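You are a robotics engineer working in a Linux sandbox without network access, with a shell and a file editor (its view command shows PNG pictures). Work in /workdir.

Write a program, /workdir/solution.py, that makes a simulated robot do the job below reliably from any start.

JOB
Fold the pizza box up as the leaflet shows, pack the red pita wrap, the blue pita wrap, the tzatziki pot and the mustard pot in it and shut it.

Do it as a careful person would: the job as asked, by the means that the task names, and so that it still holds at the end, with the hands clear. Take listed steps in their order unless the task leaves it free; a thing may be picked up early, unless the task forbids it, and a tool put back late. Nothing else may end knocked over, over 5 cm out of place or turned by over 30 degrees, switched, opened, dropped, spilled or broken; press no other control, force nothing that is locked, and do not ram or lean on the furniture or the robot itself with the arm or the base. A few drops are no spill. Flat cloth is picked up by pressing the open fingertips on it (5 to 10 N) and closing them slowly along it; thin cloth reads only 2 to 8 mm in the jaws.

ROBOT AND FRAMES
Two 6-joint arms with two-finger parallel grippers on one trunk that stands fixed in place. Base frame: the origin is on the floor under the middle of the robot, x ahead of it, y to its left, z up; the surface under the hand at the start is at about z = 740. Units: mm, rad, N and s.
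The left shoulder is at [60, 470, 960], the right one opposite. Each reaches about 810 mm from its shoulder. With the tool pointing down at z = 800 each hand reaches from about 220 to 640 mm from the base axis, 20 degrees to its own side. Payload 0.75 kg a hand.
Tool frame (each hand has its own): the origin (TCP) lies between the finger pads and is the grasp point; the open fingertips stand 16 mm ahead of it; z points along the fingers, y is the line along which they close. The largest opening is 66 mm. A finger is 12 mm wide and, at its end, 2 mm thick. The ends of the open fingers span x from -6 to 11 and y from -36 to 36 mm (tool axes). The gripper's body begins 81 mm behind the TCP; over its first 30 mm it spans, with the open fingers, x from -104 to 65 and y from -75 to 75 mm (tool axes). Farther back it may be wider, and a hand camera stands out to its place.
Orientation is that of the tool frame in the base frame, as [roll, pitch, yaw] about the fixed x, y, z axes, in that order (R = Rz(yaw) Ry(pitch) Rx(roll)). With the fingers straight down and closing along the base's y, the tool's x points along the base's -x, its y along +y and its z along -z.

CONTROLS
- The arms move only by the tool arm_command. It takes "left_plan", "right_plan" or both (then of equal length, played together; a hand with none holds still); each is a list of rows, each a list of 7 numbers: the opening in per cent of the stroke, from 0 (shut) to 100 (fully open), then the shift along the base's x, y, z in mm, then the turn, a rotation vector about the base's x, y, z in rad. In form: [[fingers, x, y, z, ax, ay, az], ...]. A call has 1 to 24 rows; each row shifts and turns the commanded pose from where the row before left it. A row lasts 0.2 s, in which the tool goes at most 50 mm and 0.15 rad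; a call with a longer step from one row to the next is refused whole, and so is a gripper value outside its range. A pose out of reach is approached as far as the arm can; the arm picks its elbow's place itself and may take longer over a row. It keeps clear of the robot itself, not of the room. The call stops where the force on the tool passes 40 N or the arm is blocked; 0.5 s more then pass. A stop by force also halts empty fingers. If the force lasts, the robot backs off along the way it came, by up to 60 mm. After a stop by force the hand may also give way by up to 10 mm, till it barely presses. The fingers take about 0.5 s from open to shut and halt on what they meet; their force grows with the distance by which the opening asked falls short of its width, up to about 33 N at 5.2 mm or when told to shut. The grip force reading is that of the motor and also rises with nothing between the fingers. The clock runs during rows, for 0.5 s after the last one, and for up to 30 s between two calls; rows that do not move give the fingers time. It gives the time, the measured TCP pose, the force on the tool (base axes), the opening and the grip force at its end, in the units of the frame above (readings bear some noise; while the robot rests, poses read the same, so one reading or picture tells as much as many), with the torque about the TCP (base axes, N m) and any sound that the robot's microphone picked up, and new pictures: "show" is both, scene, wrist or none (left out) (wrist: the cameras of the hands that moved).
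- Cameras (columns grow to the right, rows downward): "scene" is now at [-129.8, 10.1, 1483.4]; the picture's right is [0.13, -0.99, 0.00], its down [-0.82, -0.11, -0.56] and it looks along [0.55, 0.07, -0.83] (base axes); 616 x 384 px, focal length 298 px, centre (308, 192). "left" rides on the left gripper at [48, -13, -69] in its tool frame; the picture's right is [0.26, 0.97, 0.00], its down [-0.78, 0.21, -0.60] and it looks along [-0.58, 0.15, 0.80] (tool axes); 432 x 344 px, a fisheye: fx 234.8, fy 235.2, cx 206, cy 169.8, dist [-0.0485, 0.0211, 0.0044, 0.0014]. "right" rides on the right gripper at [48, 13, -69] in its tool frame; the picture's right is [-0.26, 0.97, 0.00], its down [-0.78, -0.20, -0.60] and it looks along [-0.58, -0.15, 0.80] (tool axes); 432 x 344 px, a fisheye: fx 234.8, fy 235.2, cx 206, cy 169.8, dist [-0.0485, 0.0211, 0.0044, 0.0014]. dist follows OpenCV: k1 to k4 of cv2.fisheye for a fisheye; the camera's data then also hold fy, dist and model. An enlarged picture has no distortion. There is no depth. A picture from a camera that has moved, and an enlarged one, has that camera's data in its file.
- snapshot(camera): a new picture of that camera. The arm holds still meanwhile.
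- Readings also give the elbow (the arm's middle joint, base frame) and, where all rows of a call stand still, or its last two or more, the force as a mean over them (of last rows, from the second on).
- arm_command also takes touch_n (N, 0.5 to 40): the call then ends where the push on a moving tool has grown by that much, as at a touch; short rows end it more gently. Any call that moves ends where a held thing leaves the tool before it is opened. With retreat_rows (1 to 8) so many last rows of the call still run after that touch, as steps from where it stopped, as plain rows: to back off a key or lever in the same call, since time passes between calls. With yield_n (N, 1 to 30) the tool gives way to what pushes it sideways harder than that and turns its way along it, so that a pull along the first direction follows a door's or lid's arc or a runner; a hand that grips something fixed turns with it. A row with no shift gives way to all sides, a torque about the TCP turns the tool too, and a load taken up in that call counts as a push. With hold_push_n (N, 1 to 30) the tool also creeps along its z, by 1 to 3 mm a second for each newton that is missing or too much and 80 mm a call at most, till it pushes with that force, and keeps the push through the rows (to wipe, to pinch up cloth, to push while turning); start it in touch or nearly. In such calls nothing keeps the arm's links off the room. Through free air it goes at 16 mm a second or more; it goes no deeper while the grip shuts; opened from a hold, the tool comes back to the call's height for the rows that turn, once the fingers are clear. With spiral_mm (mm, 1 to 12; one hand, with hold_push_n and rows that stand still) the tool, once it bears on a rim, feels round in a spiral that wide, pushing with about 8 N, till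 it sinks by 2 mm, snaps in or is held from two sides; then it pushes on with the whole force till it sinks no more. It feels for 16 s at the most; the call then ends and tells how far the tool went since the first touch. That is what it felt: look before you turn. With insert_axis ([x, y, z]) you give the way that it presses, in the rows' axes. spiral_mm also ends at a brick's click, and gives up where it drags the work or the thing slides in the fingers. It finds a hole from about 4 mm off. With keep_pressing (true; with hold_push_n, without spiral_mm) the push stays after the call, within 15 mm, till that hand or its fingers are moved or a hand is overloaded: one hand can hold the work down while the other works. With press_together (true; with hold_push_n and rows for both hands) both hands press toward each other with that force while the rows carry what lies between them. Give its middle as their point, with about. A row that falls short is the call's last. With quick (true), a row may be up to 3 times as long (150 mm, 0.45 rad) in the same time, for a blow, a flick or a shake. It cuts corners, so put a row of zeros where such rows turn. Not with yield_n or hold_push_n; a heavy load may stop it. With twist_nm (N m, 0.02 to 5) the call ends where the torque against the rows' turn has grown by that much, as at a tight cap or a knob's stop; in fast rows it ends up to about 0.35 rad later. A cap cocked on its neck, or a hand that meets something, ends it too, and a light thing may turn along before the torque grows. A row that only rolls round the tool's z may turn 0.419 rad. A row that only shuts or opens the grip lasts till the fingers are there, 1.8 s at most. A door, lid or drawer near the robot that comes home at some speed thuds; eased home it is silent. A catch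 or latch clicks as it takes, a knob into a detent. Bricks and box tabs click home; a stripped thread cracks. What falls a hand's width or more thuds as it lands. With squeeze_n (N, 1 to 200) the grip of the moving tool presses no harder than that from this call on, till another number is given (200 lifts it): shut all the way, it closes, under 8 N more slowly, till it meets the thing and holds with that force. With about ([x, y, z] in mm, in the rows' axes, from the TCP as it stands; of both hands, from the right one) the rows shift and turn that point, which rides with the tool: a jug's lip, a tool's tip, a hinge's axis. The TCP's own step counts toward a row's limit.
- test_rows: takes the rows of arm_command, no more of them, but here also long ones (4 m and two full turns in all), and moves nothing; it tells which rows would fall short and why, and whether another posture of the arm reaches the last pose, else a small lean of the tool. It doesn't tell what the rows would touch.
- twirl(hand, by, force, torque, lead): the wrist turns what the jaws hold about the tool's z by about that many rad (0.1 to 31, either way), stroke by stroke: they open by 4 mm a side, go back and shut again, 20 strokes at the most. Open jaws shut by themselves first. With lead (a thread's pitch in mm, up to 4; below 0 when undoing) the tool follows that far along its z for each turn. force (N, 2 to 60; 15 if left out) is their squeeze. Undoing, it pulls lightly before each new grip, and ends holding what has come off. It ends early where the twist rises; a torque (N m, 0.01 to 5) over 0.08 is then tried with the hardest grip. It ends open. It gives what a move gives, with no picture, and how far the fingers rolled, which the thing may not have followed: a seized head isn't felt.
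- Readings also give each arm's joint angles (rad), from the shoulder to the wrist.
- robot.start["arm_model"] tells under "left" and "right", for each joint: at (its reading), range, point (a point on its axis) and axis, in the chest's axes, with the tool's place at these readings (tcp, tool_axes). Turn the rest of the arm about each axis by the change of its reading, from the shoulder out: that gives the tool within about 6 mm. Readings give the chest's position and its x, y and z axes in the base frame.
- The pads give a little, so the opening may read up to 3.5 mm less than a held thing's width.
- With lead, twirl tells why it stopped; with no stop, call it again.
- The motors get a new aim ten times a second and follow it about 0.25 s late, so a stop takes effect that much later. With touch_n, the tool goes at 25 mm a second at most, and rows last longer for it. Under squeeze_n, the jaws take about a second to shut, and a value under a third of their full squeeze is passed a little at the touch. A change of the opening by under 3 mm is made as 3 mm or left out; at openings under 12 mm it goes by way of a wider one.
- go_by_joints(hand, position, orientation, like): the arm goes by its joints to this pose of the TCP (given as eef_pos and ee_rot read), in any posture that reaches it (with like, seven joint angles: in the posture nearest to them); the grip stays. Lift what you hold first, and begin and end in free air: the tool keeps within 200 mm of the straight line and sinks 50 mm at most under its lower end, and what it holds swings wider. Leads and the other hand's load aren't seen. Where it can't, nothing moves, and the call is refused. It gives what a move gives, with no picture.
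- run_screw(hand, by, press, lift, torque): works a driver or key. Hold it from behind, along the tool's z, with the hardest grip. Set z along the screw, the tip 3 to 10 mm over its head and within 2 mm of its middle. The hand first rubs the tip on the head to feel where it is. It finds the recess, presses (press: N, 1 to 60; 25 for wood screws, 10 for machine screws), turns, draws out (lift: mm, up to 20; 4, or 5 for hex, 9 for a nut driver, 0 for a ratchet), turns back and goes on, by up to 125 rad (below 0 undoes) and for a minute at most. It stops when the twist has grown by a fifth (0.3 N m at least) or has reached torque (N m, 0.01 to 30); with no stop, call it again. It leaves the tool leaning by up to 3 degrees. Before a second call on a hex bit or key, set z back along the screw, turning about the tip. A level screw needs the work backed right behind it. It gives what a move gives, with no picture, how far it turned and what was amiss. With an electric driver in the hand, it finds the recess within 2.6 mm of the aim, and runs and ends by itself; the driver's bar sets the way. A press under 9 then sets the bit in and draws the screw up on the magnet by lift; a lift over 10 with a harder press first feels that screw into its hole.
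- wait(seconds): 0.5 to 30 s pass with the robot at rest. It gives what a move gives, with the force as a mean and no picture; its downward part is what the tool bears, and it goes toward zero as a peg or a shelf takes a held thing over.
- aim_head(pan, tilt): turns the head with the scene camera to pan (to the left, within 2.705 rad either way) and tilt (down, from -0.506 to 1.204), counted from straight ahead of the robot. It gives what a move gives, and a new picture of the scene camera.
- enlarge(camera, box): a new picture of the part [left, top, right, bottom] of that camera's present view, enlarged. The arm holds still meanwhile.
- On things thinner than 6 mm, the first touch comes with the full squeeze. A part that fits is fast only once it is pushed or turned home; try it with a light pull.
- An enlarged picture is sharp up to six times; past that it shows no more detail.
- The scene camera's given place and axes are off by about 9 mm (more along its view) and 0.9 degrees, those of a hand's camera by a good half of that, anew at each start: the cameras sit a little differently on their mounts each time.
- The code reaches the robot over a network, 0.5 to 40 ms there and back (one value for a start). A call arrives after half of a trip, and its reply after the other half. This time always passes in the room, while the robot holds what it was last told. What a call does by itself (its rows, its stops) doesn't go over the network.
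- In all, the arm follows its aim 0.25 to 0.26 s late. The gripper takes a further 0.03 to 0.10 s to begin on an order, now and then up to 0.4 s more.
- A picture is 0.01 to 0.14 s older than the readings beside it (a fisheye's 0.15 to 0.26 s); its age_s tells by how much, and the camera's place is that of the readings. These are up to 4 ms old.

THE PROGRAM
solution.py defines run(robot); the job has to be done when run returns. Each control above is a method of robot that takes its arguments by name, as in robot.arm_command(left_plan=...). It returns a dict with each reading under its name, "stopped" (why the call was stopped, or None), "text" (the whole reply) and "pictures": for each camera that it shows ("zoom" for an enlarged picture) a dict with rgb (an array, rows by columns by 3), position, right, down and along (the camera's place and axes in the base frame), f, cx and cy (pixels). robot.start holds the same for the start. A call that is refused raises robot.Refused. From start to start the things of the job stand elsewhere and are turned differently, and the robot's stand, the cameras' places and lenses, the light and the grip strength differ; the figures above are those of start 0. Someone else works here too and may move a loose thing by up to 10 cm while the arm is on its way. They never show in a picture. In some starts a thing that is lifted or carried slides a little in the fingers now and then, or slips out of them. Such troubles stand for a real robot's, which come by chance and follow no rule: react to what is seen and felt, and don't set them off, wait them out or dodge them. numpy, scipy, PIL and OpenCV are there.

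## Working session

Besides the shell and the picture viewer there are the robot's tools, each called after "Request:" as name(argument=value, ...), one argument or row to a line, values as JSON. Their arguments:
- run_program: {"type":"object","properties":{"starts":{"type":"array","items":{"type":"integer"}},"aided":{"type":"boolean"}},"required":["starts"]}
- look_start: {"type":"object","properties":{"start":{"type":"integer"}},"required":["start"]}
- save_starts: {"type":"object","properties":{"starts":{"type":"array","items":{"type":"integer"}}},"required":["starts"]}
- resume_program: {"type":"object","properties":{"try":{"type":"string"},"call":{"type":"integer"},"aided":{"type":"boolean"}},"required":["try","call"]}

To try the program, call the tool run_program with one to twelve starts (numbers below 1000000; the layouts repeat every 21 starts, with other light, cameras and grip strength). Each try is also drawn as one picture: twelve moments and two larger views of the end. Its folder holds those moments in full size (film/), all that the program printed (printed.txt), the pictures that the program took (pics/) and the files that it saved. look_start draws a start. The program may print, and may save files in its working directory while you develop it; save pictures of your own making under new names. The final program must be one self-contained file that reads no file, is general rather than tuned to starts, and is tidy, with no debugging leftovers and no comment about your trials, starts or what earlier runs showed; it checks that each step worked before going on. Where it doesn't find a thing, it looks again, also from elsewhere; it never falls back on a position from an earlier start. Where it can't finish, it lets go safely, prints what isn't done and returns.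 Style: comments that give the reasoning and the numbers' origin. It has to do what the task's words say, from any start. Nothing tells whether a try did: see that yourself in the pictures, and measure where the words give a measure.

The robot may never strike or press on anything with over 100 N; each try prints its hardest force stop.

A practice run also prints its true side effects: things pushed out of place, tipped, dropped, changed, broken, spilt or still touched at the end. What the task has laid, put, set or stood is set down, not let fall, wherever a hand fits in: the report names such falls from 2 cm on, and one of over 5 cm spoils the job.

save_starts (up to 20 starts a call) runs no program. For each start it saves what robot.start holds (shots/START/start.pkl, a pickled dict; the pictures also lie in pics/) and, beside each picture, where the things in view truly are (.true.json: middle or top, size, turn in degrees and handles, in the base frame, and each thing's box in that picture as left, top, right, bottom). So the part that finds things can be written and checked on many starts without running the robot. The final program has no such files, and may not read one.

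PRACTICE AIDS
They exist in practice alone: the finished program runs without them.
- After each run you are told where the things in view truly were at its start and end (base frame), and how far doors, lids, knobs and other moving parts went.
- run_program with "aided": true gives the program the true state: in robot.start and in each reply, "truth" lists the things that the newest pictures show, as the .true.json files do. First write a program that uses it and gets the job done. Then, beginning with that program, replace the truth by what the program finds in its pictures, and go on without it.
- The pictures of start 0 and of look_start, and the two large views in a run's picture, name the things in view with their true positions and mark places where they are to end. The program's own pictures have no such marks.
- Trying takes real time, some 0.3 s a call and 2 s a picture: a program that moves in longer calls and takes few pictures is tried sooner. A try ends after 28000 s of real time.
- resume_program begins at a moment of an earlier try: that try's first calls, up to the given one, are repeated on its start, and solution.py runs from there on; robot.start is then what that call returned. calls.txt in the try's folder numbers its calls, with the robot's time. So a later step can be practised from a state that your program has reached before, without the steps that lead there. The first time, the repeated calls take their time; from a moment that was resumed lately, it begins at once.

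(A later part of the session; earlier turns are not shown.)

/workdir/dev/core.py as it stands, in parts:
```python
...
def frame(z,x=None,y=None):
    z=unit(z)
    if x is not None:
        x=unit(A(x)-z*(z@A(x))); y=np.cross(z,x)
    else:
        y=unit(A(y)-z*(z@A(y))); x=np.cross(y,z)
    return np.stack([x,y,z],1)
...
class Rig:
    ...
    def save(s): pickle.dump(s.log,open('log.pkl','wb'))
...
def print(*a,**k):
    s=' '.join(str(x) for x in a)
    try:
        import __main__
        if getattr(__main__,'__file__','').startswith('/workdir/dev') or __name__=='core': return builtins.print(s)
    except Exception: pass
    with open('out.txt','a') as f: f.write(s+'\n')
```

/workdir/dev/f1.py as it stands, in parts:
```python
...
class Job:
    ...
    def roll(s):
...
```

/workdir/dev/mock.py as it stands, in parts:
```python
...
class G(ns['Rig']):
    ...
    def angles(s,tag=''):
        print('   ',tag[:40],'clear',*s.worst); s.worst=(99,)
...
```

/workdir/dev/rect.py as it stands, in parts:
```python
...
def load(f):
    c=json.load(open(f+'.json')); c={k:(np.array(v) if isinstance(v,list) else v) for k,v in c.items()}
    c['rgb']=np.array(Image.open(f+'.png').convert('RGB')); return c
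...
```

View /workdir/v/a.png

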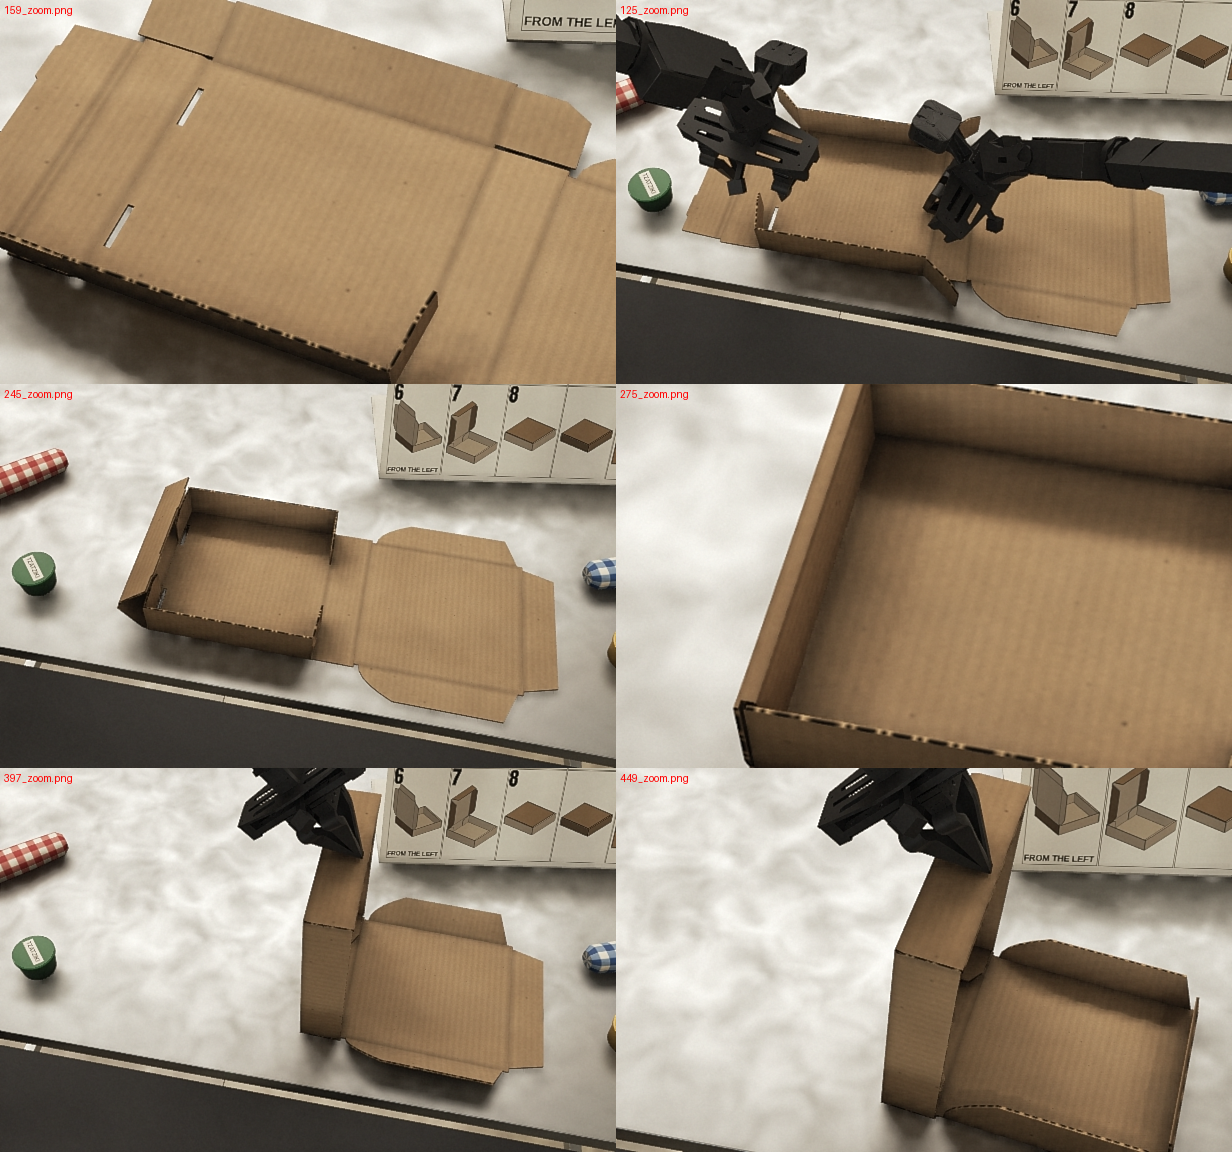

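```bash
mkdir -p /workdir/src; cd /workdir/src; cat > a_geometry.py <<'E'
"""Fold a pizza box as its leaflet shows, pack two wraps and two pots in it and shut it.

Units are mm, N and s. Angles of creases and of the tool are in degrees, joint angles and
rotation vectors in rad.

The box frame has its origin on the table under the middle of the box's floor. Y points to
the front wall and X to the far side; the box is worked on with X along the robot's x.
"""
from collections import namedtuple

import cv2
import numpy as np
from scipy.ndimage import map_coordinates
from scipy.spatial.transform import Rotation


# ------------------------------------------------------------------------------ geometry

def vec(*values):
    return np.array(values[0] if len(values) == 1 else values, float)


rad, deg, norm = np.radians, np.degrees, np.linalg.norm
EX, EY, UP = np.eye(3)
TABLE = 740.0


def unit(v):
    return vec(v) / norm(v)


def rot(v):
    """Matrix of a rotation vector."""
    return cv2.Rodrigues(vec(v))[0]


def rotvec(R):
    return Rotation.from_matrix(R).as_rotvec()


def turn(axis, degrees):
    return rot(axis * rad(degrees))


def axes(z, y):
    """Tool axes with the fingers along z, closing as nearly as possible along y."""
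    z = unit(z)
    y = unit(y - z * (z @ y))
    return np.stack([np.cross(y, z), y, z], 1)


def tool(closing, lean=(1, 0), tilt=0):
    """Tool axes with the fingers pointing down and, by tilt, in the level direction lean."""
    z = unit([*lean, 0]) * np.sin(rad(tilt)) - UP * np.cos(rad(tilt))
    return axes(z, vec(*closing, 0))


def leaning(lean, tilt):
    """As tool, with the jaws closing across the lean and the hand's bulky side uppermost."""
    return tool((-lean[1], lean[0]), lean, tilt)


# ------------------------------------------------------------------------------ the arms

SIDE = {'left': 1, 'right': -1}
SHOULDER = {hand: vec(60, 470 * side, 960) for hand, side in SIDE.items()}
# Link lengths and joint ranges as robot.start["arm_model"] gives them.
UPPER_ARM, ELBOW_OFFSET, FOREARM, HAND = 300.0, 59.55, 300.0, 199.7
JOINT_MIN = vec(-3.054, -1.815, 0.035, -3.054, -1.832, -3.054)
JOINT_MAX = vec(3.054, 1.221, 3.106, 3.054, 2.199, 3.054)
LINK_TO_TOOL = vec([0, 0, 1], [0, 1, 0], [-1, 0, 0])
STROKE = 66.0
TIP = vec(2, 0, 16)     # middle of the shut fingertips, in tool axes
# Corners of the gripper's body, of its camera bracket and of the wrist, in tool axes.
HAND_CORNERS = vec([(x, y, z) for x in (-30, 30) for y in (-75, 75) for z in (-66, -100)]
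                   + [(x, y, z) for x in (-112, 65) for y in (-25, 25) for z in (-80, -135)]
                   + [(x, y, -230) for x in (-32, 32) for y in (-32, 32)] + [TIP])


def forward(hand, q, jacobian=False):
    """Position and axes of the TCP at the joint angles q, or the Jacobian there."""
    s = -SIDE[hand]
    waist = rot(UP * s * q[0])
    elbow = SHOULDER[hand] + waist @ rot(EY * q[1]) @ vec(ELBOW_OFFSET, 0, UPPER_ARM)
    forearm = waist @ rot(EY * (q[1] + q[2] - np.pi / 2))
    wrist = elbow + forearm[:, 0] * FOREARM
    bent = forearm @ rot(EX * s * q[3]) @ rot(EY * q[4])
    p = wrist + bent[:, 0] * HAND
    if not jacobian:
        return p, bent @ rot(EX * s * q[5]) @ LINK_TO_TOOL
    about = vec(s * UP, waist[:, 1], waist[:, 1], s * forearm[:, 0], bent[:, 1], s * bent[:, 0])
    at = vec(SHOULDER[hand], SHOULDER[hand], elbow, wrist, wrist, wrist)
    return np.c_[np.cross(about, p - at), about].T


def inverse(hand, p, R):
    """Joint angles (elbow up) for a pose of the TCP, or None beyond the arm's length."""
    s = -SIDE[hand]
    w = p - R[:, 2] * HAND - SHOULDER[hand]
    yaw, r, d = np.arctan2(w[1], w[0]), np.hypot(w[0], w[1]), norm(w)
    upper = np.hypot(UPPER_ARM, ELBOW_OFFSET)
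    if d > upper + FOREARM - 0.5:
        return None
    rise = np.arctan2(w[2], r) + np.arccos((upper ** 2 + d * d - FOREARM ** 2) / (2 * upper * d))
    shoulder = np.pi / 2 - rise - np.arctan2(ELBOW_OFFSET, UPPER_ARM)
    pitch = np.arctan2(upper * np.sin(rise) - w[2], r - upper * np.cos(rise))
    M = (rot(UP * yaw) @ rot(EY * pitch)).T @ R @ LINK_TO_TOOL.T
    return vec(s * yaw, shoulder, pitch + np.pi / 2 - shoulder, s * np.arctan2(M[1, 0], -M[2, 0]),
               np.arccos(np.clip(M[0, 0], -1, 1)), s * np.arctan2(M[0, 1], M[0, 2]))


def slack(hand, p, R):
    """How far, in about rad, a pose is from a joint's limit, a stretched arm or a straight wrist."""
    q = inverse(hand, p, R)
    if q is None:
        return -9.0
    stretch = (590 - norm(p - R[:, 2] * HAND - SHOULDER[hand])) / 150
    return min(stretch, (q - JOINT_MIN).min(), (JOINT_MAX - q).min(), q[4] - 0.2)


def in_the_clear(p, R):
    """Whether the hand keeps off the robot's platform (up to x = 165, z = 830) and off the
    leaflet, which stands at the far right of the table and leans back from x = 640."""
    x, y, z = (HAND_CORNERS @ R.T + p).T
    platform = (x < 195) & (z < 880)
    leaflet = (y < 110) & (y > -400) & (z < 1030) & (x > 615 + 0.3 * (z - TABLE))
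    return not (platform | leaflet).any()


def read_pose(reply, hand):
    """Pose of the TCP as the motors' readings give it."""
    return vec(reply[hand + '_eef_pos']), Rotation.from_euler('xyz', reply[hand + '_ee_rot']).as_matrix()


# ------------------------------------------------------------------------------ the blank

CARD = 3.2      # thickness
Panel = namedtuple('Panel', 'parent hinge out corners')


def blank_panels():
    """The blank's panels as measured flat: each with the panel it hangs on, a point of that
    crease, the direction from the crease to its free edge, and its corners."""
    def both(half):
        return half + [(-x, y) for x, y in half[::-1]]

    panels = {
        'floor': (None, (0, 0), (0, 1), both([(101.5, 106.5), (101.5, -106.5)])),
        'front wall': ('floor', (0, 106.5), (0, 1), both([(103, 155.7), (103, 106.5)])),
        'wall top': ('front wall', (0, 155.7), (0, 1), both([(99.6, 162.4), (99.8, 155.7)])),
        'inner wall': ('wall top', (0, 162.4), (0, 1),
                       both([(40, 211), (41, 214), (73, 214), (74, 211), (96.5, 211), (99.6, 162.4)])),
        'back wall': ('floor', (0, -106.5), (0, -1), both([(103, -106.5), (103, -155.6)])),
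        'lid': ('back wall', (0, -155.6), (0, -1), both([(98.3, -155.6), (98.3, -359.5)])),
        'lid flap': ('lid', (0, -358.6), (0, -1), both([(91.8, -358.6), (80.5, -400.5)]))}
    for side, s in (('far', 1), ('near', -1)):
        def mirror(corners):
            return [(s * x, y) for x, y in corners][::s]

        wall = side + ' side'
        panels[wall] = ('floor', (s * 101.5, 0), (s, 0),
                        mirror([(151.2, 104), (151.2, -104), (101.5, -104), (101.5, 104)]))
        panels[side + ' front ear'] = (wall, (s * 127, 103.3), (0, 1), mirror(
            [(105, 164.5), (140.5, 164.5), (149.7, 144), (149.7, 103.3), (104.7, 103.3)]))
        panels[side + ' back ear'] = (wall, (s * 127, -103.3), (0, -1), mirror(
            [(149.7, -103.3), (149.7, -141), (140.5, -161), (104.5, -161), (104.7, -103.3)]))
        panels[side + ' wing'] = ('lid', (s * 97, -270), (s, 0), mirror(
            [(97, -162.5), (108, -167), (119, -178), (129, -193), (136.7, -208), (136.7, -337.5), (97, -352.5)]))
    return {name: Panel(parent, vec(*hinge, CARD / 2), vec(*out, 0), vec(corners))
            for name, (parent, hinge, out, corners) in panels.items()}


PANELS = blank_panels()
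CREASES = [name for name in PANELS if name != 'floor']


def placed(name, angles):
    """Rotation and shift that take a panel from the flat blank to its place in the box frame.
    The angle "tipped" turns the whole box backwards about the back wall's crease."""
    panel = PANELS[name]
    if panel.parent is None:
        R, hinge = turn(EX, angles.get('tipped', 0)), PANELS['back wall'].hinge
        return R, hinge - R @ hinge
    R0, t0 = placed(panel.parent, angles)
    angle = angles.get(name, 0) + (angles.get('tipped', 0) if name == 'back wall' else 0)
    R = turn(vec(panel.out[1], -panel.out[0], 0), angle)
    return R0 @ R, R0 @ (panel.hinge - R @ panel.hinge) + t0


def box_frame(state):
    """Axes and origin of the box frame in the base frame."""
    return turn(UP, state['yaw']), vec(state['x'], state['y'], TABLE)


def rim(corners, step=4):
    """Points along a clockwise polygon, its direction at each, and which are clear of a corner."""
    points, along, plain = [], [], []
    for a, b in zip(corners, np.roll(corners, -1, 0)):
        n = int(norm(b - a) / step) + 1
        points += [a + (b - a) * k / n for k in range(n)]
        along += [unit(b - a)] * n
        plain += [k > 0 for k in range(n)]
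    flat = np.zeros(len(points))
    return np.c_[points, flat], np.c_[along, flat], np.array(plain)


RIMS = {name: rim(panel.corners) for name, panel in PANELS.items()}
E
cat > b_vision.py <<'E'


# ------------------------------------------------------------------------------ seeing
#
# All that is estimated lives in one dictionary, the state: the box's x, y and yaw, the angle
# of each crease, the error of each camera's mount and the offset of each joint's reading.

MOUNT = {camera: [(camera, 'mount', i) for i in range(6)] for camera in ('scene', *SIDE)}
OFFSET = {hand: [(hand, 'joint', i) for i in range(6)] for hand in SIDE}
CARD_COLOUR = vec(0.87, 0.68, 0.49)     # of the card, with the white table as 1


def values(state, keys):
    return vec([state.get(key, 0.0) for key in keys])


def sample(image, uv):
    return map_coordinates(image, [uv[..., 1], uv[..., 0]], order=1, mode='nearest')


class Picture:
    """A picture with its camera's model."""

    def __init__(self, camera, data, reply=None):
        self.camera, self.data = camera, data
        self.position = vec(data['position'])
        self.axes = vec(data['right'], data['down'], data['along']).T
        self.size = vec(data['rgb'].shape[1::-1])
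        if camera in SIDE:
            p, R = read_pose(reply, camera)
            self.joints = inverse(camera, p, R)
            self.position, self.axes = R.T @ (self.position - p), R.T @ self.axes

    def pose(self, state):
        """Place and axes of the camera, corrected by the state."""
        p, R = self.position, self.axes
        if self.camera in SIDE:
            tcp, hand = forward(self.camera, self.joints + values(state, OFFSET[self.camera]))
            p, R = tcp + hand @ p, hand @ R
        error = values(state, MOUNT[self.camera])
        return p + R @ error[:3], R @ rot(error[3:])

    def project(self, points, pose):
        c, d = self.data, (points - pose[0]) @ pose[1]
        if c.get('model') == 'fisheye':
            r = np.hypot(d[..., 0], d[..., 1]) + 1e-9
            angle = np.minimum(np.arctan2(r, d[..., 2]), 1.7)
            scale = angle * np.polyval([*c['dist'][::-1], 1], angle ** 2) / r
        else:
            scale = 1 / d[..., 2]
        return d[..., :2] * scale[..., None] * (c['f'], c.get('fy', c['f'])) + (c['cx'], c['cy'])

    def shows(self, uv, margin=4):
        return ((uv > margin) & (uv < self.size - 1 - margin)).all(-1)

    def colours_at(self, points, state):
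        uv = self.project(points, self.pose(state))
        u, v = uv[self.shows(uv)].astype(int).T
        return self.data['rgb'][v, u].astype(float)

    def balance(self, white):
        """Work out what the fits go by, given this camera's colour of the table."""
        self.rgb = cv2.GaussianBlur(self.data['rgb'] / white, (0, 0), 0.7).astype(np.float32)
        r, g, b = np.moveaxis(self.rgb, 2, 0)
        light = self.rgb.mean(2)
        # Red less blue blurs linearly, so it places edges; its share of the light is the same
        # in the shade, so it tells card from table.
        self.brown = (r - b) / (CARD_COLOUR[0] - CARD_COLOUR[2])
        share = (r - b) / (r + b + 0.03)
        self.card = np.clip((share - 0.13) / 0.1, 0, 1)
        # The robot is black: nothing can be said of what lies behind it.
        black = cv2.morphologyEx(((light < 0.27) & (share < 0.17)).astype(np.uint8), cv2.MORPH_OPEN, np.ones((4, 4)))
        self.hidden = cv2.dilate(black, np.ones((7, 7))).astype(np.float32)
        # The flutes make a cut edge look dashed, also in front of other card.
        log = np.log(light + 0.05)
        self.dashes = cv2.GaussianBlur(np.abs(log - cv2.medianBlur(log, 5)), (0, 0), 1)
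        return self


def panel_frames(state, names=PANELS):
    R0, t0 = box_frame(state)
    return {name: (R0 @ R, R0 @ t + t0) for name in names for R, t in [placed(name, state)]}


def faces(state, eye):
    """For each panel, the rim of the face that is turned to the eye: flat, and in the base frame."""
    found = {}
    for name, (R, t) in panel_frames(state).items():
        flat = RIMS[name][0] + UP * CARD * ((eye - t) @ R[:, 2] > CARD / 2)
        found[name] = flat, flat @ R.T + t, R
    return found


def filled(polygons, size):
    mask = np.zeros((int(size[1]), int(size[0])), np.uint8)
    for polygon in polygons:
        cv2.fillPoly(mask, [np.round(np.clip(polygon, -2000, 3000) * 16).astype(np.int32)], 1, shift=4)
    return mask


def silhouette(picture, state):
    pose = picture.pose(state)
    return filled([picture.project(face[1], pose) for face in faces(state, pose[0]).values()], picture.size)


def match_edges(picture, state, reach):
    """Look across the box's expected outline, up to reach pixels, for the edge of the card.
    Gives (panel, flat points, pixels found, their normals) per panel, and the number sought."""
    pose = picture.pose(state)
    mask = silhouette(picture, state).astype(np.float32)
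    steps = np.arange(-reach - 2, reach + 2.1, 0.5)
    matches, sought = [], 0
    for name, (flat, points, R) in faces(state, pose[0]).items():
        uv = picture.project(points, pose)
        along = picture.project(points + RIMS[name][1] @ R.T, pose) - uv
        normal = np.c_[along[:, 1], -along[:, 0]] / (norm(along, axis=1)[:, None] + 1e-9)
        normal *= np.sign((pose[0] - points[0]) @ R[:, 2])
        keep = RIMS[name][2] & picture.shows(uv) & (sample(picture.hidden, uv) == 0)
        keep &= (sample(mask, uv + 2.5 * normal) == 0) & (sample(mask, uv + 5 * normal) == 0)
        if not keep.any():
            continue
        flat, uv, normal = flat[keep], uv[keep], normal[keep]
        line = uv[:, None] + steps[:, None] * normal[:, None]
        brown = sample(picture.brown, line)
        drop = np.zeros_like(brown)
        drop[:, 3:-3] = brown[:, :-6] - brown[:, 6:]
        drop[(sample(picture.hidden, line) > 0) | (sample(picture.card, line + 3 * normal[:, None]) > 0.7)] = 0
        best = np.clip((drop * (1 - 0.4 * (steps / reach) ** 2)).argmax(1), 1, len(steps) - 2)
        a, b, c = (drop[np.arange(len(best)), best + k] for k in (-1, 0, 1))
        offset = steps[best] + 0.5 * np.clip(0.5 * (a - c) / (a - 2 * b + c - 1e-9), -1, 1)
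        good = (b > 0.15) & (a > 0) & (c > 0)
        matches.append((name, flat[good], (uv + offset[:, None] * normal)[good], normal[good]))
        sought += len(uv)
    return matches, sought


def misfit(picture, matches, state, frames):
    """How many pixels each matched point of the outline lies off the edge found for it."""
    if not matches:
        return np.zeros(0)
    points = np.vstack([flat @ frames[name][0].T + frames[name][1] for name, flat, _, _ in matches])
    found, normal = (np.vstack([match[k] for match in matches]) for k in (2, 3))
    return ((picture.project(points, picture.pose(state)) - found) * normal).sum(1)


def fit(pictures, state, spread, reaches):
    """Adjust the entries of the state that spread names, each within about that much, till the
    box's outline lies on its edges in the pictures. The search narrows through reaches.
    Gives the new state and, per picture, the share of the outline in view that fits."""
    keys, sigma = list(spread), vec(list(spread.values()))
    start, x = values(state, keys), np.zeros(len(spread))

    def at(x):
        return {**state, **dict(zip(keys, start + sigma * x))}

    def misfits(x):
        trial = at(x)
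        frames = panel_frames(trial)
        return [misfit(picture, matches, trial, frames) for picture, (matches, _) in zip(pictures, matched)]

    for reach in reaches:
        matched = [match_edges(picture, at(x), reach) for picture in pictures]
        r = np.concatenate(misfits(x))
        J = np.stack([np.concatenate(misfits(x + 1e-3 * e)) - r for e in np.eye(len(x))], 1) / 1e-3
        noise, step = max(0.5, reach / 5), np.zeros(len(x))
        for _ in range(6):
            # Cauchy weights drop false matches; about six neighbours share one error.
            weight = 1 / (noise ** 2 + (r + J @ step) ** 2) / 6
            step = -np.linalg.solve(J.T @ (J * weight[:, None]) + np.eye(len(x)), J.T @ (weight * r) + x)
        x += step
    return at(x), [(np.abs(r) < 1.5).sum() / max(sought, 20) for r, (_, sought) in zip(misfits(x), matched)]


def crease_angle(picture, state, name, candidates):
    """Of the candidate angles for a crease, the one that best explains the picture."""
    evidence = (2 * picture.card - 1) * (1 - picture.hidden)
    dashes = np.minimum(picture.dashes, 0.12) * (1 - picture.hidden)
    pose, panel = picture.pose(state), PANELS.get(name)

    def score(angle):
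        trial = {**state, name: angle}
        total = (evidence * silhouette(picture, trial)).sum()
        if panel:
            R, t = panel_frames(trial, [name])[name]
            cut = RIMS[name][0][(RIMS[name][0] - panel.hinge) @ panel.out > 8] + UP * CARD / 2
            total += DASH_WEIGHT * sample(dashes, picture.project(cut @ R.T + t, pose)).sum()
        return total

    return float(max(candidates, key=score))


DASH_WEIGHT = 150

# The table's top as a map of MAP_STEP mm a cell, rows along x and columns along y.
MAP_CORNER, MAP_STEP, MAP_SIZE = vec(90, -660), 3.0, (460, 240)


def table_map(picture, image, state, height=0):
    y, x = np.meshgrid(*(np.arange(n) for n in MAP_SIZE))
    cells = np.dstack([MAP_CORNER + MAP_STEP * np.dstack([x, y]), np.full(x.shape, TABLE + height)])
    uv = picture.project(cells, picture.pose(state)).astype(np.float32)
    return cv2.remap(image, uv[..., 0], uv[..., 1], cv2.INTER_LINEAR)


def search_box(picture, state, yaws):
    """Find the box, folded as the state says, anywhere on the table: card within its outline
    and none in a band around it."""
    evidence = table_map(picture, (2 * picture.card - 1) * (1 - picture.hidden), state)
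    evidence = cv2.copyMakeBorder(evidence, *[160] * 4, cv2.BORDER_CONSTANT)
    eye, best = picture.pose(state)[0], (-np.inf,)
    for yaw in yaws:
        trial = {**state, 'yaw': yaw}
        shadows = [eye + (p - eye) * ((TABLE - eye[2]) / (p[:, 2:] - eye[2])) for _, p, _ in faces(trial, eye).values()]
        shape = filled([(p[:, 1::-1] - (state['y'], state['x'])) / MAP_STEP + 160 for p in shadows], (321, 321))
        template = 2.0 * shape - cv2.dilate(shape, np.ones((15, 15)))
        _, score, _, cell = cv2.minMaxLoc(cv2.matchTemplate(evidence, template.astype(np.float32), cv2.TM_CCORR))
        best = max(best, (score, *(MAP_CORNER + MAP_STEP * vec(cell[::-1])), yaw))
    return {**state, **dict(zip(('x', 'y', 'yaw'), best[1:]))}


def table_white(picture, state):
    """The colour of the white table, which fills most of its place in the picture."""
    grid = vec([(x, y, TABLE) for x in range(260, 640, 10) for y in range(-450, 560, 10)])
    colours = picture.colours_at(grid, state)
    blue = colours[:, 2]
    return np.median(colours[blue > np.percentile(blue, 65)], 0)
E
cat > /workdir/dev/lib.py <<'E'
import pickle,json,glob,sys,time,os
for _f in ('a_geometry','b_vision'): exec(open(f'/workdir/src/{_f}.py').read())
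np.set_printoptions(precision=2,suppress=True,linewidth=200)
def overlay(pic,st,col=(0,0,255)):
    im=pic.data['rgb'].copy(); pose=pic.pose(st)
    for n,(f,p,R) in faces(st,pose[0]).items():
        cv2.polylines(im,[np.round(np.clip(pic.project(p,pose),-2000,3000)*16).astype(np.int32)],True,col,1,cv2.LINE_AA,4)
    return im
def montage(ims,cols,f='/workdir/v/a.png'):
    from PIL import Image
    ims=[np.dstack([i]*3) if i.ndim==2 else i for i in ims]; ims=[i if i.dtype==np.uint8 else (np.clip(i,0,1)*255).astype('u1') for i in ims]
    w=max(i.shape[1] for i in ims); h=max(i.shape[0] for i in ims); M=np.zeros((h*((len(ims)+cols-1)//cols),w*cols,3),'u1')
    for i,im in enumerate(ims): M[h*(i//cols):h*(i//cols)+im.shape[0],w*(i%cols):w*(i%cols)+im.shape[1]]=im
    Image.fromarray(M).save(f)
LAY=pickle.load(open('/workdir/dev/lay.pkl','rb'))
E
cd /workdir; cat > /tmp/t.py <<'E'
exec(open('/workdir/dev/lib.py').read())
for k in range(0,40):
    s=pickle.load(open(f'/workdir/shots/{k}/start.pkl','rb')); pic=Picture('scene',s['pictures']['scene']); st=dict(x=410,y=100,yaw=0)
    w=table_white(pic,st); pic.balance(w); t=time.time()
    st=search_box(pic,st,range(-180,180,4)); t=time.time()-t
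    st2,q=fit([pic],st,dict(x=20,y=20,yaw=5),(6,4,3))
    b=LAY[k%21]['pizza box']; R,o=box_frame(st2)
    c=np.median(pic.colours_at(vec([(x,y,3) for x in range(-80,80,10) for y in range(-300,150,10)])@R.T+o,st2),0)/w
    print(k,w,c,vec(st2['x']-b['centre'][0],st2['y']-b['centre'][1],st2['yaw']-b['yaw']%360+180).round(1),round(q[0],2),round(t,1))
E
python3 /tmp/t.py
```

```text
0 [211. 221. 221.] [0.74 0.62 0.47] [ -8.  -13.1   0.4] 0.97 0.7
1 [188. 181. 169.] [0.76 0.62 0.47] [ 8.  -9.2  0.2] 0.82 0.6
2 [225. 222. 218.] [0.82 0.69 0.52] [ 1.6  3.9 -0.1] 0.81 0.6
3 [202. 196. 182.] [0.73 0.6  0.46] [-12.4  -3.4   0.6] 1.0 0.7
4 [229. 226. 217.] [0.83 0.69 0.53] [-1.8 11.5 -0.5] 1.0 0.7
5 [211. 200. 191.] [0.76 0.62 0.47] [3.8 5.5 0.1] 0.83 0.7
6 [224. 218. 214.] [0.77 0.65 0.5 ] [-0.5 -7.4  0.5] 0.55 0.6
7 [201. 190. 181.] [0.82 0.68 0.52] [-0.3 -0.1 -0.2] 0.84 0.6
8 [167. 163. 164.] [0.86 0.73 0.57] [29.1  5.6  0.8] 0.55 0.6
9 [189. 188. 191.] [0.74 0.61 0.47] [ 2.6 23.7 -0.6] 0.98 0.7
10 [190. 190. 190.] [0.74 0.61 0.46] [4.  3.6 0.3] 0.93 0.7
11 [168. 163. 153.] [0.74 0.6  0.45] [ 4.8 22.5  0.1] 0.78 0.6
12 [205. 188. 173.] [0.82 0.69 0.52] [ 20.9 -12.1  -0.2] 0.99 0.6
13 [196. 191. 189.] [0.83 0.71 0.55] [7.4 0.6 0.2] 0.99 0.6
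14 [206. 202. 196.] [0.8  0.67 0.51] [-4.3 -5.3  0.8] 0.98 0.6
15 [201. 191. 181.] [0.75 0.61 0.46] [-3.7  1.9 -0.7] 0.84 0.6
16 [200. 206. 206.] [0.81 0.69 0.53] [-16.6   7.8   0.2] 0.7 0.6
17 [195. 190. 184.] [0.74 0.59 0.46] [0.6 5.5 2.1] 0.88 0.6
18 [169. 163. 157.] [0.77 0.64 0.48] [ 2.8  4.8 -0.1] 1.0 0.7
19 [196. 193. 189.] [0.8  0.66 0.5 ] [-11.4  12.6  -0.7] 1.0 0.7
20 [210. 202. 196.] [0.77 0.63 0.48] [8.1 3.7 0.2] 1.0 0.7
21 [224. 222. 219.] [0.75 0.63 0.47] [-10.7  -1.8  -0.6] 0.9 0.7
22 [205. 201. 199.] [0.74 0.61 0.47] [ 0.8  3.7 -1.4] 0.99 0.7
23 [202. 196. 189.] [0.72 0.59 0.44] [18.8  1.7  0.2] 0.83 0.7
24 [187. 188. 184.] [0.75 0.62 0.48] [  0.4 -19.1   0.1] 0.74 0.7
25 [204. 198. 197.] [0.8  0.67 0.51] [ 8.   2.2 -0.7] 1.0 0.7
26 [206. 205. 200.] [0.83 0.69 0.53] [-2.2  6.6  0.1] 0.98 0.7
27 [189. 192. 187.] [0.83 0.69 0.53] [12.9 -3.3 -0.3] 0.79 0.7
28 [227.5 214.  203. ] [0.87 0.76 0.6 ] [  7.  -17.2   0.3] 0.99 0.6
29 [219. 209. 200.] [0.81 0.69 0.54] [-2.9 -4.3  0.8] 0.99 0.6
30 [219. 212. 205.] [0.75 0.62 0.47] [-5.5 -2.8  0.2] 0.84 0.6
31 [203. 198. 193.] [0.78 0.64 0.48] [ 6.   3.7 -0.1] 0.81 0.6
32 [202. 198. 191.] [0.73 0.61 0.46] [-20.4   9.2   1.7] 0.52 0.7
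33 [184. 180. 173.] [0.7  0.57 0.44] [9.2 5.1 1. ] 0.69 0.6
34 [180. 174. 164.] [0.79 0.65 0.5 ] [14.  16.4 -0.1] 0.95 0.6
35 [217. 205. 196.] [0.78 0.64 0.49] [10.9  4.7  0.2] 0.79 0.6
36 [195. 190. 181.] [0.75 0.62 0.47] [3.  0.8 0. ] 1.0 0.6
37 [192. 190. 185.] [0.71 0.58 0.44] [  8.9 -12.2  -0.2] 0.79 0.6
38 [219. 210. 204.] [0.75 0.63 0.48] [  3.9 -10.7   1.7] 0.93 0.7
39 [236. 229. 225.] [0.82 0.69 0.53] [23.3 -2.6 -0.3] 0.98 0.6
```

```bash
cd /workdir; sed -i 's/CARD_COLOUR = vec(0.87, 0.68, 0.49)/CARD_COLOUR = vec(0.77, 0.64, 0.49)/; s/np.clip((share - 0.13) \/ 0.1, 0, 1)/np.clip((share - 0.11) \/ 0.08, 0, 1)/; s/(light < 0.27) \& (share < 0.17)/(light < 0.27) \& (share < 0.15)/' src/b_vision.py
cat >> src/b_vision.py <<'E'


def hand_white(pictures, state):
    """A hand camera's colour of the table, from that of the card, which fills most of its view."""
    R, origin = box_frame(state)
    grid = vec([(x, y, CARD) for x in range(-90, 91, 10) for y in range(-330, 170, 10)]) @ R.T + origin
    colours = np.vstack([picture.colours_at(grid, state) for picture in pictures])
    return np.median(colours[colours[:, 0] > np.percentile(colours[:, 0], 45)], 0) / CARD_COLOUR


def calibrate(scene, views, state):
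    """Fit the mounts of all cameras and the offsets of all joints to pictures of the flat blank.
    The spreads are the errors that the robot's description gives."""
    spread = {'x': 20, 'y': 20, 'yaw': 2}
    spread.update(zip(MOUNT['scene'], [8] * 3 + [rad(0.8)] * 3))
    for hand in SIDE:
        spread.update(zip(MOUNT[hand], [4] * 3 + [rad(0.4)] * 3))
        spread.update(zip(OFFSET[hand], rad(vec(0.8, 0.8, 0.8, 2.5, 2, 2))))
    return fit(scene + views, state, spread, (45, 45, 35, 25, 16, 10, 6, 4, 3, 3))
E
cat > /tmp/t.py <<'E'
exec(open('/workdir/dev/lib.py').read())
for k in (17,4,25):
    log=pickle.load(open(f'/workdir/runs/005_start{k}/log.pkl','rb'))
    P={c:[Picture('scene' if c=='zoom' else c,e['r']['pictures'][c],e['r']) for e in log if c in e['r'].get('pictures',{})] for c in ('scene','zoom','left','right')}
    st=dict(x=410,y=100,yaw=0); w=table_white(P['scene'][0],st); z=P['zoom'][0].balance(w); st=search_box(P['scene'][0].balance(w),st,range(-60,60,4)); st,q=fit([z],st,dict(x=20,y=20,yaw=5),(12,6,4,3))
    for h in SIDE:
        w=hand_white(P[h],st); [p.balance(w) for p in P[h]]
    t=time.time(); s2,q=calibrate([z],P['left']+P['right'],st); b=LAY[k%21]['pizza box']
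    print(k,vec(s2['x']-b['centre'][0],s2['y']-b['centre'][1],s2['yaw']-b['yaw']%360+180),vec(q).round(1),round(time.time()-t))
    for c in MOUNT: m=values(s2,MOUNT[c]); print('   ',c,m[:3],deg(m[3:]), *((deg(values(s2,OFFSET[c])),P[c][0].axes@m[:3]) if c in SIDE else ()))
    pickle.dump(s2,open(f'/tmp/cal{k}.pkl','wb'))
    if k==17: montage([overlay(p,s2) for p in P['left'][:3]+P['right'][:3]]+[np.dstack([p.card,p.hidden,p.brown*.5]) for p in P['left'][:3]+P['right'][:3]],3)
E
python3 /tmp/t.py
```

```text
17 [ 1.15 -0.34  0.38] [1.  1.  1.  0.8 1.  1.  0.8 0.9 1.  1.  1.  1.  1.  1.  1.  0.5 1.  1.  0.7 0.8 0.9 1.  0.7 1.  0.9 0.7 0.9 0.8 1.  0.5 0.7 0.9 0.8] 4
    scene [ 9.24 -9.52 10.7 ] [-0.66 -0.02  1.32]
    left [-0.94  0.68  5.6 ] [ 0.   -0.01 -0.  ] [-1.46  0.04 -0.1   3.84  0.2  -0.22] [-3.99  0.09  4.09]
    right [0.14 0.04 1.1 ] [-0.23  0.01 -0.08] [-0.77 -0.06 -0.32  1.69  1.08 -1.57] [-0.7  -0.04  0.86]
4 [1.95 3.31 0.11] [1.  0.9 0.9 0.9 0.9 1.  1.  1.  0.9 0.9 1.  0.7 1.  0.9 0.9 0.9 1.  1.  0.8 0.8 0.9 0.9 0.9 1.  0.9 0.7 1.  1.  0.9 0.9 1.  1.  0.9] 4
    scene [13.18 -1.24  5.71] [ 0.12 -0.32 -0.4 ]
    left [-2.55  7.58 -4.43] [-0.07  0.2   0.11] [-0.58 -0.02  0.44 -0.57  0.07  1.45] [-3.98 -1.6  -8.08]
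    right [-0.49 -0.62 -1.26] [-0.66  0.14  0.13] [ 0.39  0.19 -0.44 -0.13 -1.23  0.27] [ 1.33 -0.15 -0.64]
25 [1.51 2.99 0.25] [1.  1.  0.9 1.  1.  1.  1.  1.  1.  0.9 1.  0.9 1.  0.9 1.  1.  1.  1.  0.7 0.8 1.  1.  1.  1.  0.9 0.8 1.  1.  1.  0.9 1.  1.  0.8] 4
    scene [ 9.03 -7.73 -5.95] [-0.62 -0.55 -0.68]
    left [-2.14  3.02 -8.18] [-0.4   0.23  0.12] [-0.75 -0.08  0.48 -0.58  0.03  1.46] [ 1.84 -2.7  -8.36]
    right [-3.03 -0.56 -1.33] [-0.23  0.33  0.26] [ 0.5   0.17 -0.46 -0.18 -1.2   0.38] [ 1.99 -2.61 -0.73]
```

View /workdir/v/a.png

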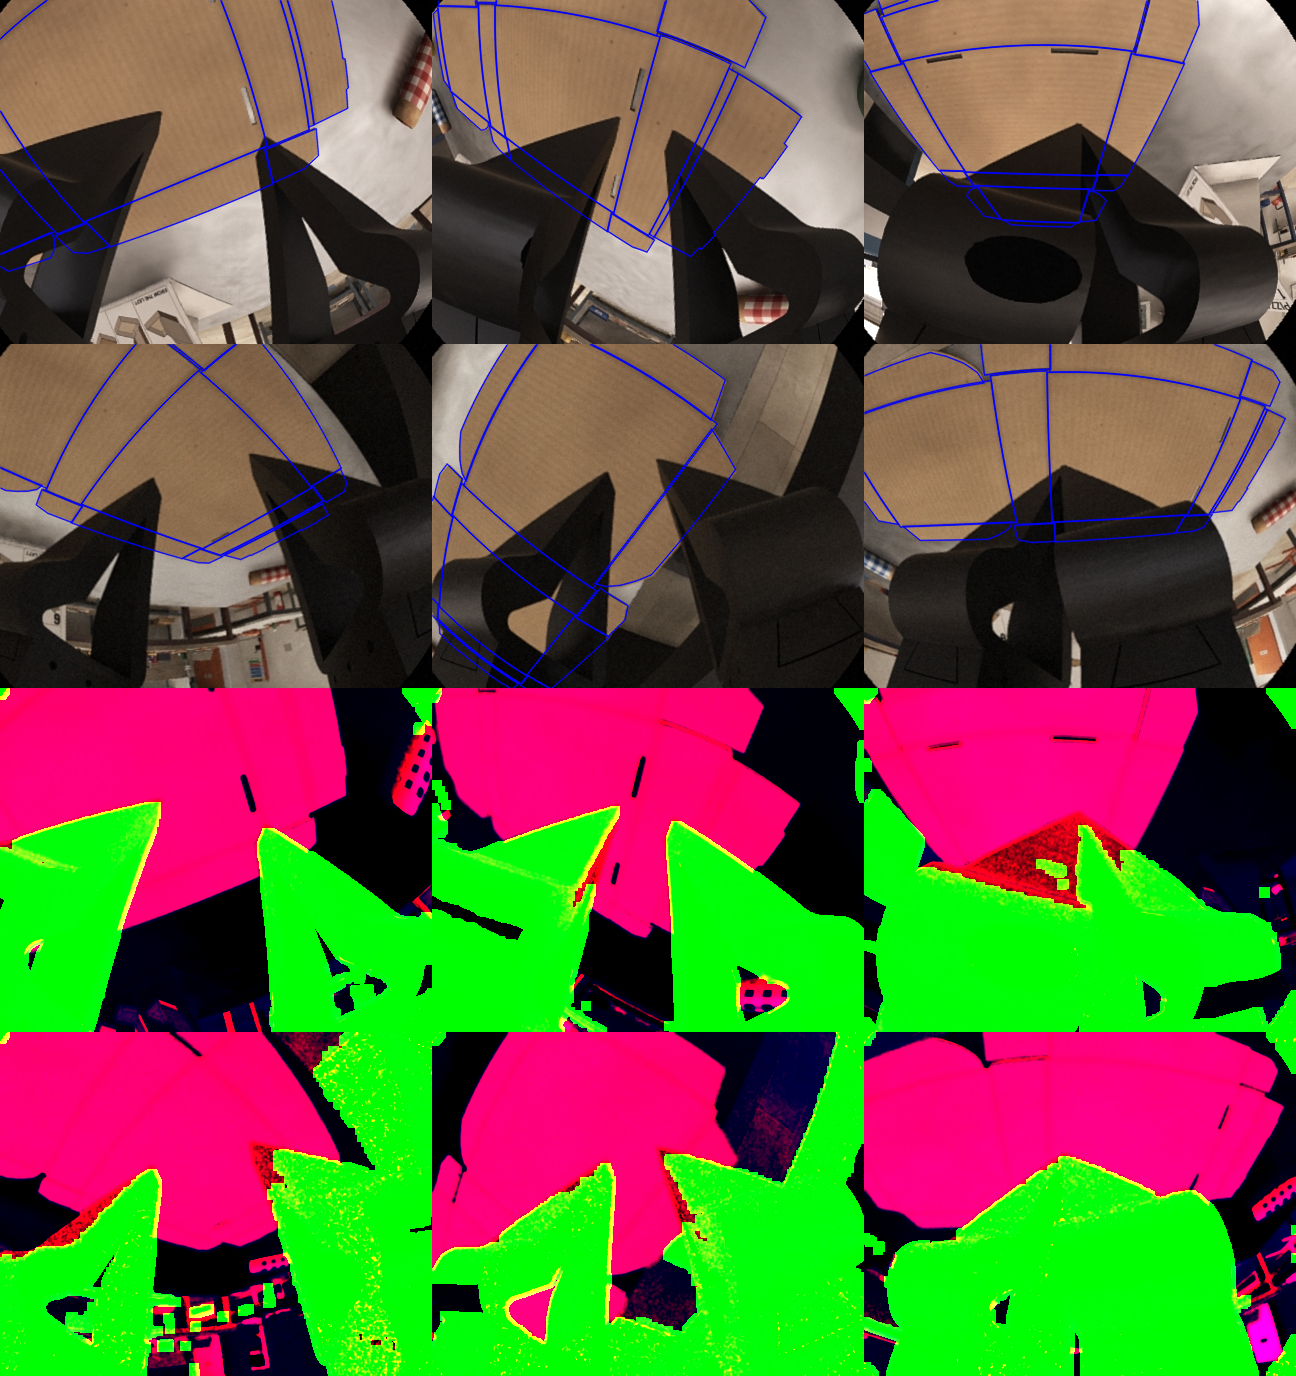

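```bash
cd /workdir; python3 - <<'E'
s=open('src/b_vision.py').read()
s=s.replace("""        black = cv2.morphologyEx(((light < 0.27) & (share < 0.15)).astype(np.uint8), cv2.MORPH_OPEN, np.ones((4, 4)))
""","""        black = (light < 0.13) | ((light < 0.27) & (share < 0.15))
        black = cv2.morphologyEx(black.astype(np.uint8), cv2.MORPH_OPEN, np.ones((4, 4)))
""")
open('src/b_vision.py','w').write(s)
E
cat >> dev/lib.py <<'E'
def tname(n):
    return n.replace('pizza box ','').replace('left','far').replace('right','near').replace('lid wing','wing')
def short(n): return ''.join(w[0] for w in n.split()[:-1]).upper()+n.split()[-1]
E
cat > /tmp/t.py <<'E'
exec(open('/workdir/dev/lib.py').read())
cal=pickle.load(open('/tmp/cal4.pkl','rb')); ang={}; w=vec(229,226,217); ims=[]; data=[]
for r in ('041','049','050','056','057','059'):
    log=pickle.load(open(f'/workdir/runs/{r}_start4/log.pkl','rb'))
    if r=='049': ang={}
    for e in log:
        T={x['name']:x for x in e['r'].get('truth') or []}
        for n,x in T.items():
            if 'now' in x and 'box' in n: ang[tname(n)]=x['now']
        if 'zoom' in e['r'].get('pictures',{}) and 'pizza box' in T:
            b=T['pizza box']; st={**cal,**ang,'x':b['centre'][0],'y':b['centre'][1],'yaw':b['yaw']%360-180}
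            if b['tilt']>45:
                if 'pizza box lid' not in T: continue
                l=T['pizza box lid']; a=vec(l['axis']); a*=np.sign(a[0]); st['yaw']=deg(np.arctan2(a[1],a[0])); st['x'],st['y']=(vec(l['centre'])+turn(UP,st['yaw'])@vec(0,257.5,0))[:2]; st['tipped']=90; st['back wall']=0
            data.append((r,e['r']['pictures']['zoom'],st,[tname(n) for n,x in T.items() if 'now' in x and 'box' in n]))
pickle.dump(data,open('/tmp/track.pkl','wb'))
rng=np.random.default_rng(0)
for r,z,st,seen in data:
    pic=Picture('scene',z).balance(w); s0=dict(st); sp=dict(x=10,y=10,yaw=3)
    for n in CREASES+['tipped']:
        if abs(st.get(n,0))>5: sp[n]=6
    for k in sp: s0[k]=s0[k]+rng.normal()*sp[k]*.6
    t=time.time(); s1,q=fit([pic],s0,sp,(16,10,6,4,3,3)); t=time.time()-t
    o=[]
    for n in seen:
        if n in ('wall top',) or (n=='back wall' and 'tipped' in st): continue
        a=crease_angle(pic,s1,n,range(-48 if 'ear' in n else -3,121,3))
        if abs(a-st[n])>8: o.append(f'{short(n)} {st[n]:.0f}:{a:.0f}')
    print(r,round(z['f']),vec([s1[k]-st[k] for k in ('x','y','yaw')]).round(1),round(q[0],2),round(t,1),len(seen),*o)
E
python3 /tmp/t.py
```

```text
041 687 [2.1 4.5 0.2] 0.99 0.1 8
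041 687 [1.5 4.3 0.2] 0.95 0.1 8
041 687 [1.8 4.1 0.7] 0.94 0.1 8
041 687 [1.6 4.  0.6] 0.94 0.1 10 FBear 0:-9
041 687 [1.8 4.3 0.4] 0.91 0.1 10 Nside 71:33 NBear 0:102 FBear 0:-9
041 687 [1.5 4.  0.4] 0.92 0.1 10 NBear 0:102 FBear 0:-9
041 687 [1.5 5.  0.2] 0.93 0.1 10 NFear 1:108 Nside 71:30 Iwall -0:120 NBear 0:18
041 687 [2.6 4.1 0.2] 0.97 0.1 8 Nside 70:90
041 1427 [1.8 3.8 0.1] 0.85 0.0 8 Lflap 0:15 Nside 70:24 Nwing 0:105
049 687 [1.8 4.1 0.7] 0.72 0.1 8
049 687 [1.3 4.6 0.6] 0.95 0.1 10 FBear 0:-9 Fwing 0:60
049 687 [ 1.9  4.  -0.1] 0.85 0.1 10 FBear 0:-9
049 687 [1.4 3.7 0.7] 0.84 0.1 10
049 1427 [2.2 3.4 0.9] 0.79 0.1 10 NBear -38:-48 Nwing 0:114
049 687 [1.3 3.7 0.7] 0.88 0.1 10
049 687 [2.  4.4 0.4] 0.87 0.1 10
049 687 [1.9 4.3 0.4] 0.86 0.1 10
049 687 [1.5 3.8 0.3] 0.86 0.1 10
049 687 [2.2 4.7 0.7] 0.96 0.1 8
049 1427 [1.5 4.7 0.5] 0.89 0.1 8 Lflap 0:36 Nwing 0:117
050 687 [2.1 4.7 0.7] 0.95 0.1 8
050 687 [1.4 3.8 0.5] 0.97 0.1 8
050 687 [1.  4.5 0.4] 0.89 0.1 10 FBear 88:48
050 687 [2.  3.8 0.3] 0.91 0.1 10 FBear 88:42
050 1427 [2.1 7.  0.8] 0.96 0.1 10 FBear 88:45
050 687 [1.  4.7 0.8] 0.89 0.1 10 FBear 88:45
050 687 [1.5 4.3 0.8] 0.92 0.1 8
050 1427 [1.1 4.8 0.8] 0.89 0.1 8 Lflap 0:36 Nwing 0:108
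056 687 [0.9 3.8 0.2] 0.83 0.1 10 Iwall 109:36 FFear 90:21 FBear 87:54
056 687 [0.6 4.6 0.3] 0.79 0.1 10 FFear 90:114 NFear 90:99 FBear 87:51
056 687 [1.6 3.5 0.2] 0.86 0.1 8 Iwall 90:102 FFear 90:102
056 1908 [-2.5  2.5  0.2] 0.49 0.1 8 Iwall 90:-3 Nwing 0:-48
057 687 [1.3 3.5 0.2] 0.84 0.1 8 Iwall 90:105
057 687 [0.4 4.7 0.8] 0.86 0.1 8 Iwall 90:108
057 687 [0.1 4.6 0.8] 0.85 0.1 10 Iwall 90:102
057 954 [1.5 4.9 0.9] 0.85 0.1 10 Iwall 90:3 Fside 90:99 FBear 89:117 NBear 89:24
057 687 [-1.1  4.6  1. ] 0.93 0.1 10 Iwall 90:9 Fside 90:105 FBear 89:120 NBear 89:30
057 687 [-1.8  4.   1.1] 0.92 0.1 10 Iwall 90:9 Fside 90:105 FBear 89:120
057 687 [0.5 4.6 0.6] 0.92 0.1 10 Iwall 90:6 Fside 90:105 FBear 89:120
057 687 [2.9 4.1 0.5] 0.93 0.1 10 Iwall 90:0 Fside 90:108 FBear 89:-18
057 687 [1.4 3.9 0.9] 0.91 0.1 10 Iwall 90:6 Fside 90:102 FBear 90:117 NBear 90:24
057 687 [1.4 4.2 1.1] 0.79 0.1 10 Iwall 91:6 Fside 90:102 FBear 90:117
057 687 [2.8 5.1 0.7] 0.87 0.1 10 Iwall 91:9 NBear 90:24 Fside 90:105
057 687 [3.5 4.8 0.7] 0.79 0.1 10 Iwall 91:3 Fside 90:99 FBear 99:-9
057 687 [2.7 3.8 0.7] 0.77 0.1 10 Iwall 91:6 Fside 90:99 FBear 101:111 NBear 101:27
057 954 [1.7 3.7 0.7] 0.87 0.1 10 Iwall 91:6 FBear 101:-9 NBear 101:27
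059 686 [-5.   6.5  0.8] 0.46 0.1 8 Lflap 102:120 Nwing 92:-48 Fwing 84:-3 Iwall 91:57 NBear 86:24
059 686 [1.2 1.1 0.8] 0.93 0.1 9 Fwing 84:75 Iwall 91:66
059 686 [-1.1  7.9  0.9] 0.87 0.1 8 Lflap 102:33 Fwing 84:0 Fwall 89:105 Iwall 91:60
059 686 [1.8 1.9 0.4] 0.91 0.1 10 Fwing 84:6 NFear 90:120 Iwall 91:60
059 954 [1.5 4.8 0.4] 0.9 0.1 8 Lflap 102:33 NFear 90:120 Iwall 91:57
059 687 [2.9 2.2 0.4] 0.78 0.1 8 Fwing 84:0 Iwall 91:60
059 954 [9.5 1.6 0.8] 0.25 0.1 10 Iwall 92:108 Lflap 102:-3 lid 3:51 Nwing 92:57 Nside 89:36 Fwing 84:42 FBear 87:-12
059 954 [3.1 1.6 0.9] 0.72 0.1 10 Iwall 92:3 Lflap 102:12 Nwing 92:111
059 954 [0.9 4.9 0.7] 0.73 0.1 10 Iwall 92:57 Nwing 92:-21 Fwing 84:120 Fside 90:120 Nside 89:39
059 1226 [0.3 3.3 0.7] 0.92 0.1 10 Fwing 88:39 Iwall 92:15
059 1226 [-14.6   1.7   0.7] 0.66 0.1 10 Lflap 102:114 Iwall 92:63 Nwing 92:120 Fwing 88:21 Nside 89:111 Fside 90:63
059 1226 [1.6 1.2 0.7] 0.85 0.1 10 Lflap 102:78 Iwall 92:102 Nwing 92:117 Fwing 88:27 Fside 90:63
059 1226 [-0.5 10.2  0.6] 0.79 0.1 10 Lflap 102:90 Fwall 89:108 lid 91:99 Nwing 92:111 Fwing 88:69 Bwall 90:81
059 1226 [ 2.9 -0.3  0.6] 0.96 0.1 7 Iwall 92:105 Lflap 102:72 NBear 90:102 Bwall 90:114
059 1226 [1.  5.5 0.7] 0.96 0.1 7 Fwall 89:102 Lflap 102:75
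059 1226 [7.  0.8 0.7] 0.91 0.1 7 NFear 90:99 Iwall 92:102 Lflap 102:69 NBear 90:99
```

```bash
cd /workdir; cat > /tmp/t.py <<'E'
exec(open('/workdir/dev/lib.py').read())
data=pickle.load(open('/tmp/track.pkl','rb')); w=vec(229,226,217); ims=[]
for i in (23,48,50):
    r,z,st,seen=data[i]; pic=Picture('scene',z).balance(w); st={**st,'x':st['x']+1.7,'y':st['y']+4.2,'yaw':st['yaw']+.5}
    ims+=[overlay(pic,st),np.dstack([pic.card*.6,pic.dashes/.12,pic.hidden*.5])]
    print({short(k):round(v) for k,v in st.items() if isinstance(k,str)})
montage(ims,2)
E
python3 /tmp/t.py
```

```text
{'x': 404, 'y': 137, 'yaw': 0, 'Iwall': -1, 'Wtop': 14, 'NFear': 76, 'Fwall': 0, 'Lflap': 0, 'FFear': 81, 'Nside': 92, 'Nwing': 0, 'Bwall': 0, 'NBear': 86, 'FBear': 88, 'lid': 0, 'Fside': 92, 'Fwing': 0}
{'x': 406, 'y': 18, 'yaw': 6, 'Iwall': 91, 'Wtop': 88, 'NFear': 90, 'Fwall': 89, 'Lflap': 102, 'FFear': 90, 'Nside': 90, 'Nwing': 92, 'Bwall': 31, 'NBear': 86, 'FBear': 87, 'lid': -2, 'Fside': 90, 'Fwing': 84}
{'x': 404, 'y': 34, 'yaw': 6, 'Iwall': 91, 'Wtop': 88, 'NFear': 90, 'Fwall': 89, 'Lflap': 102, 'FFear': 90, 'Nside': 89, 'Nwing': 92, 'Bwall': 18, 'NBear': 86, 'FBear': 87, 'lid': -3, 'Fside': 90, 'Fwing': 84}
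```

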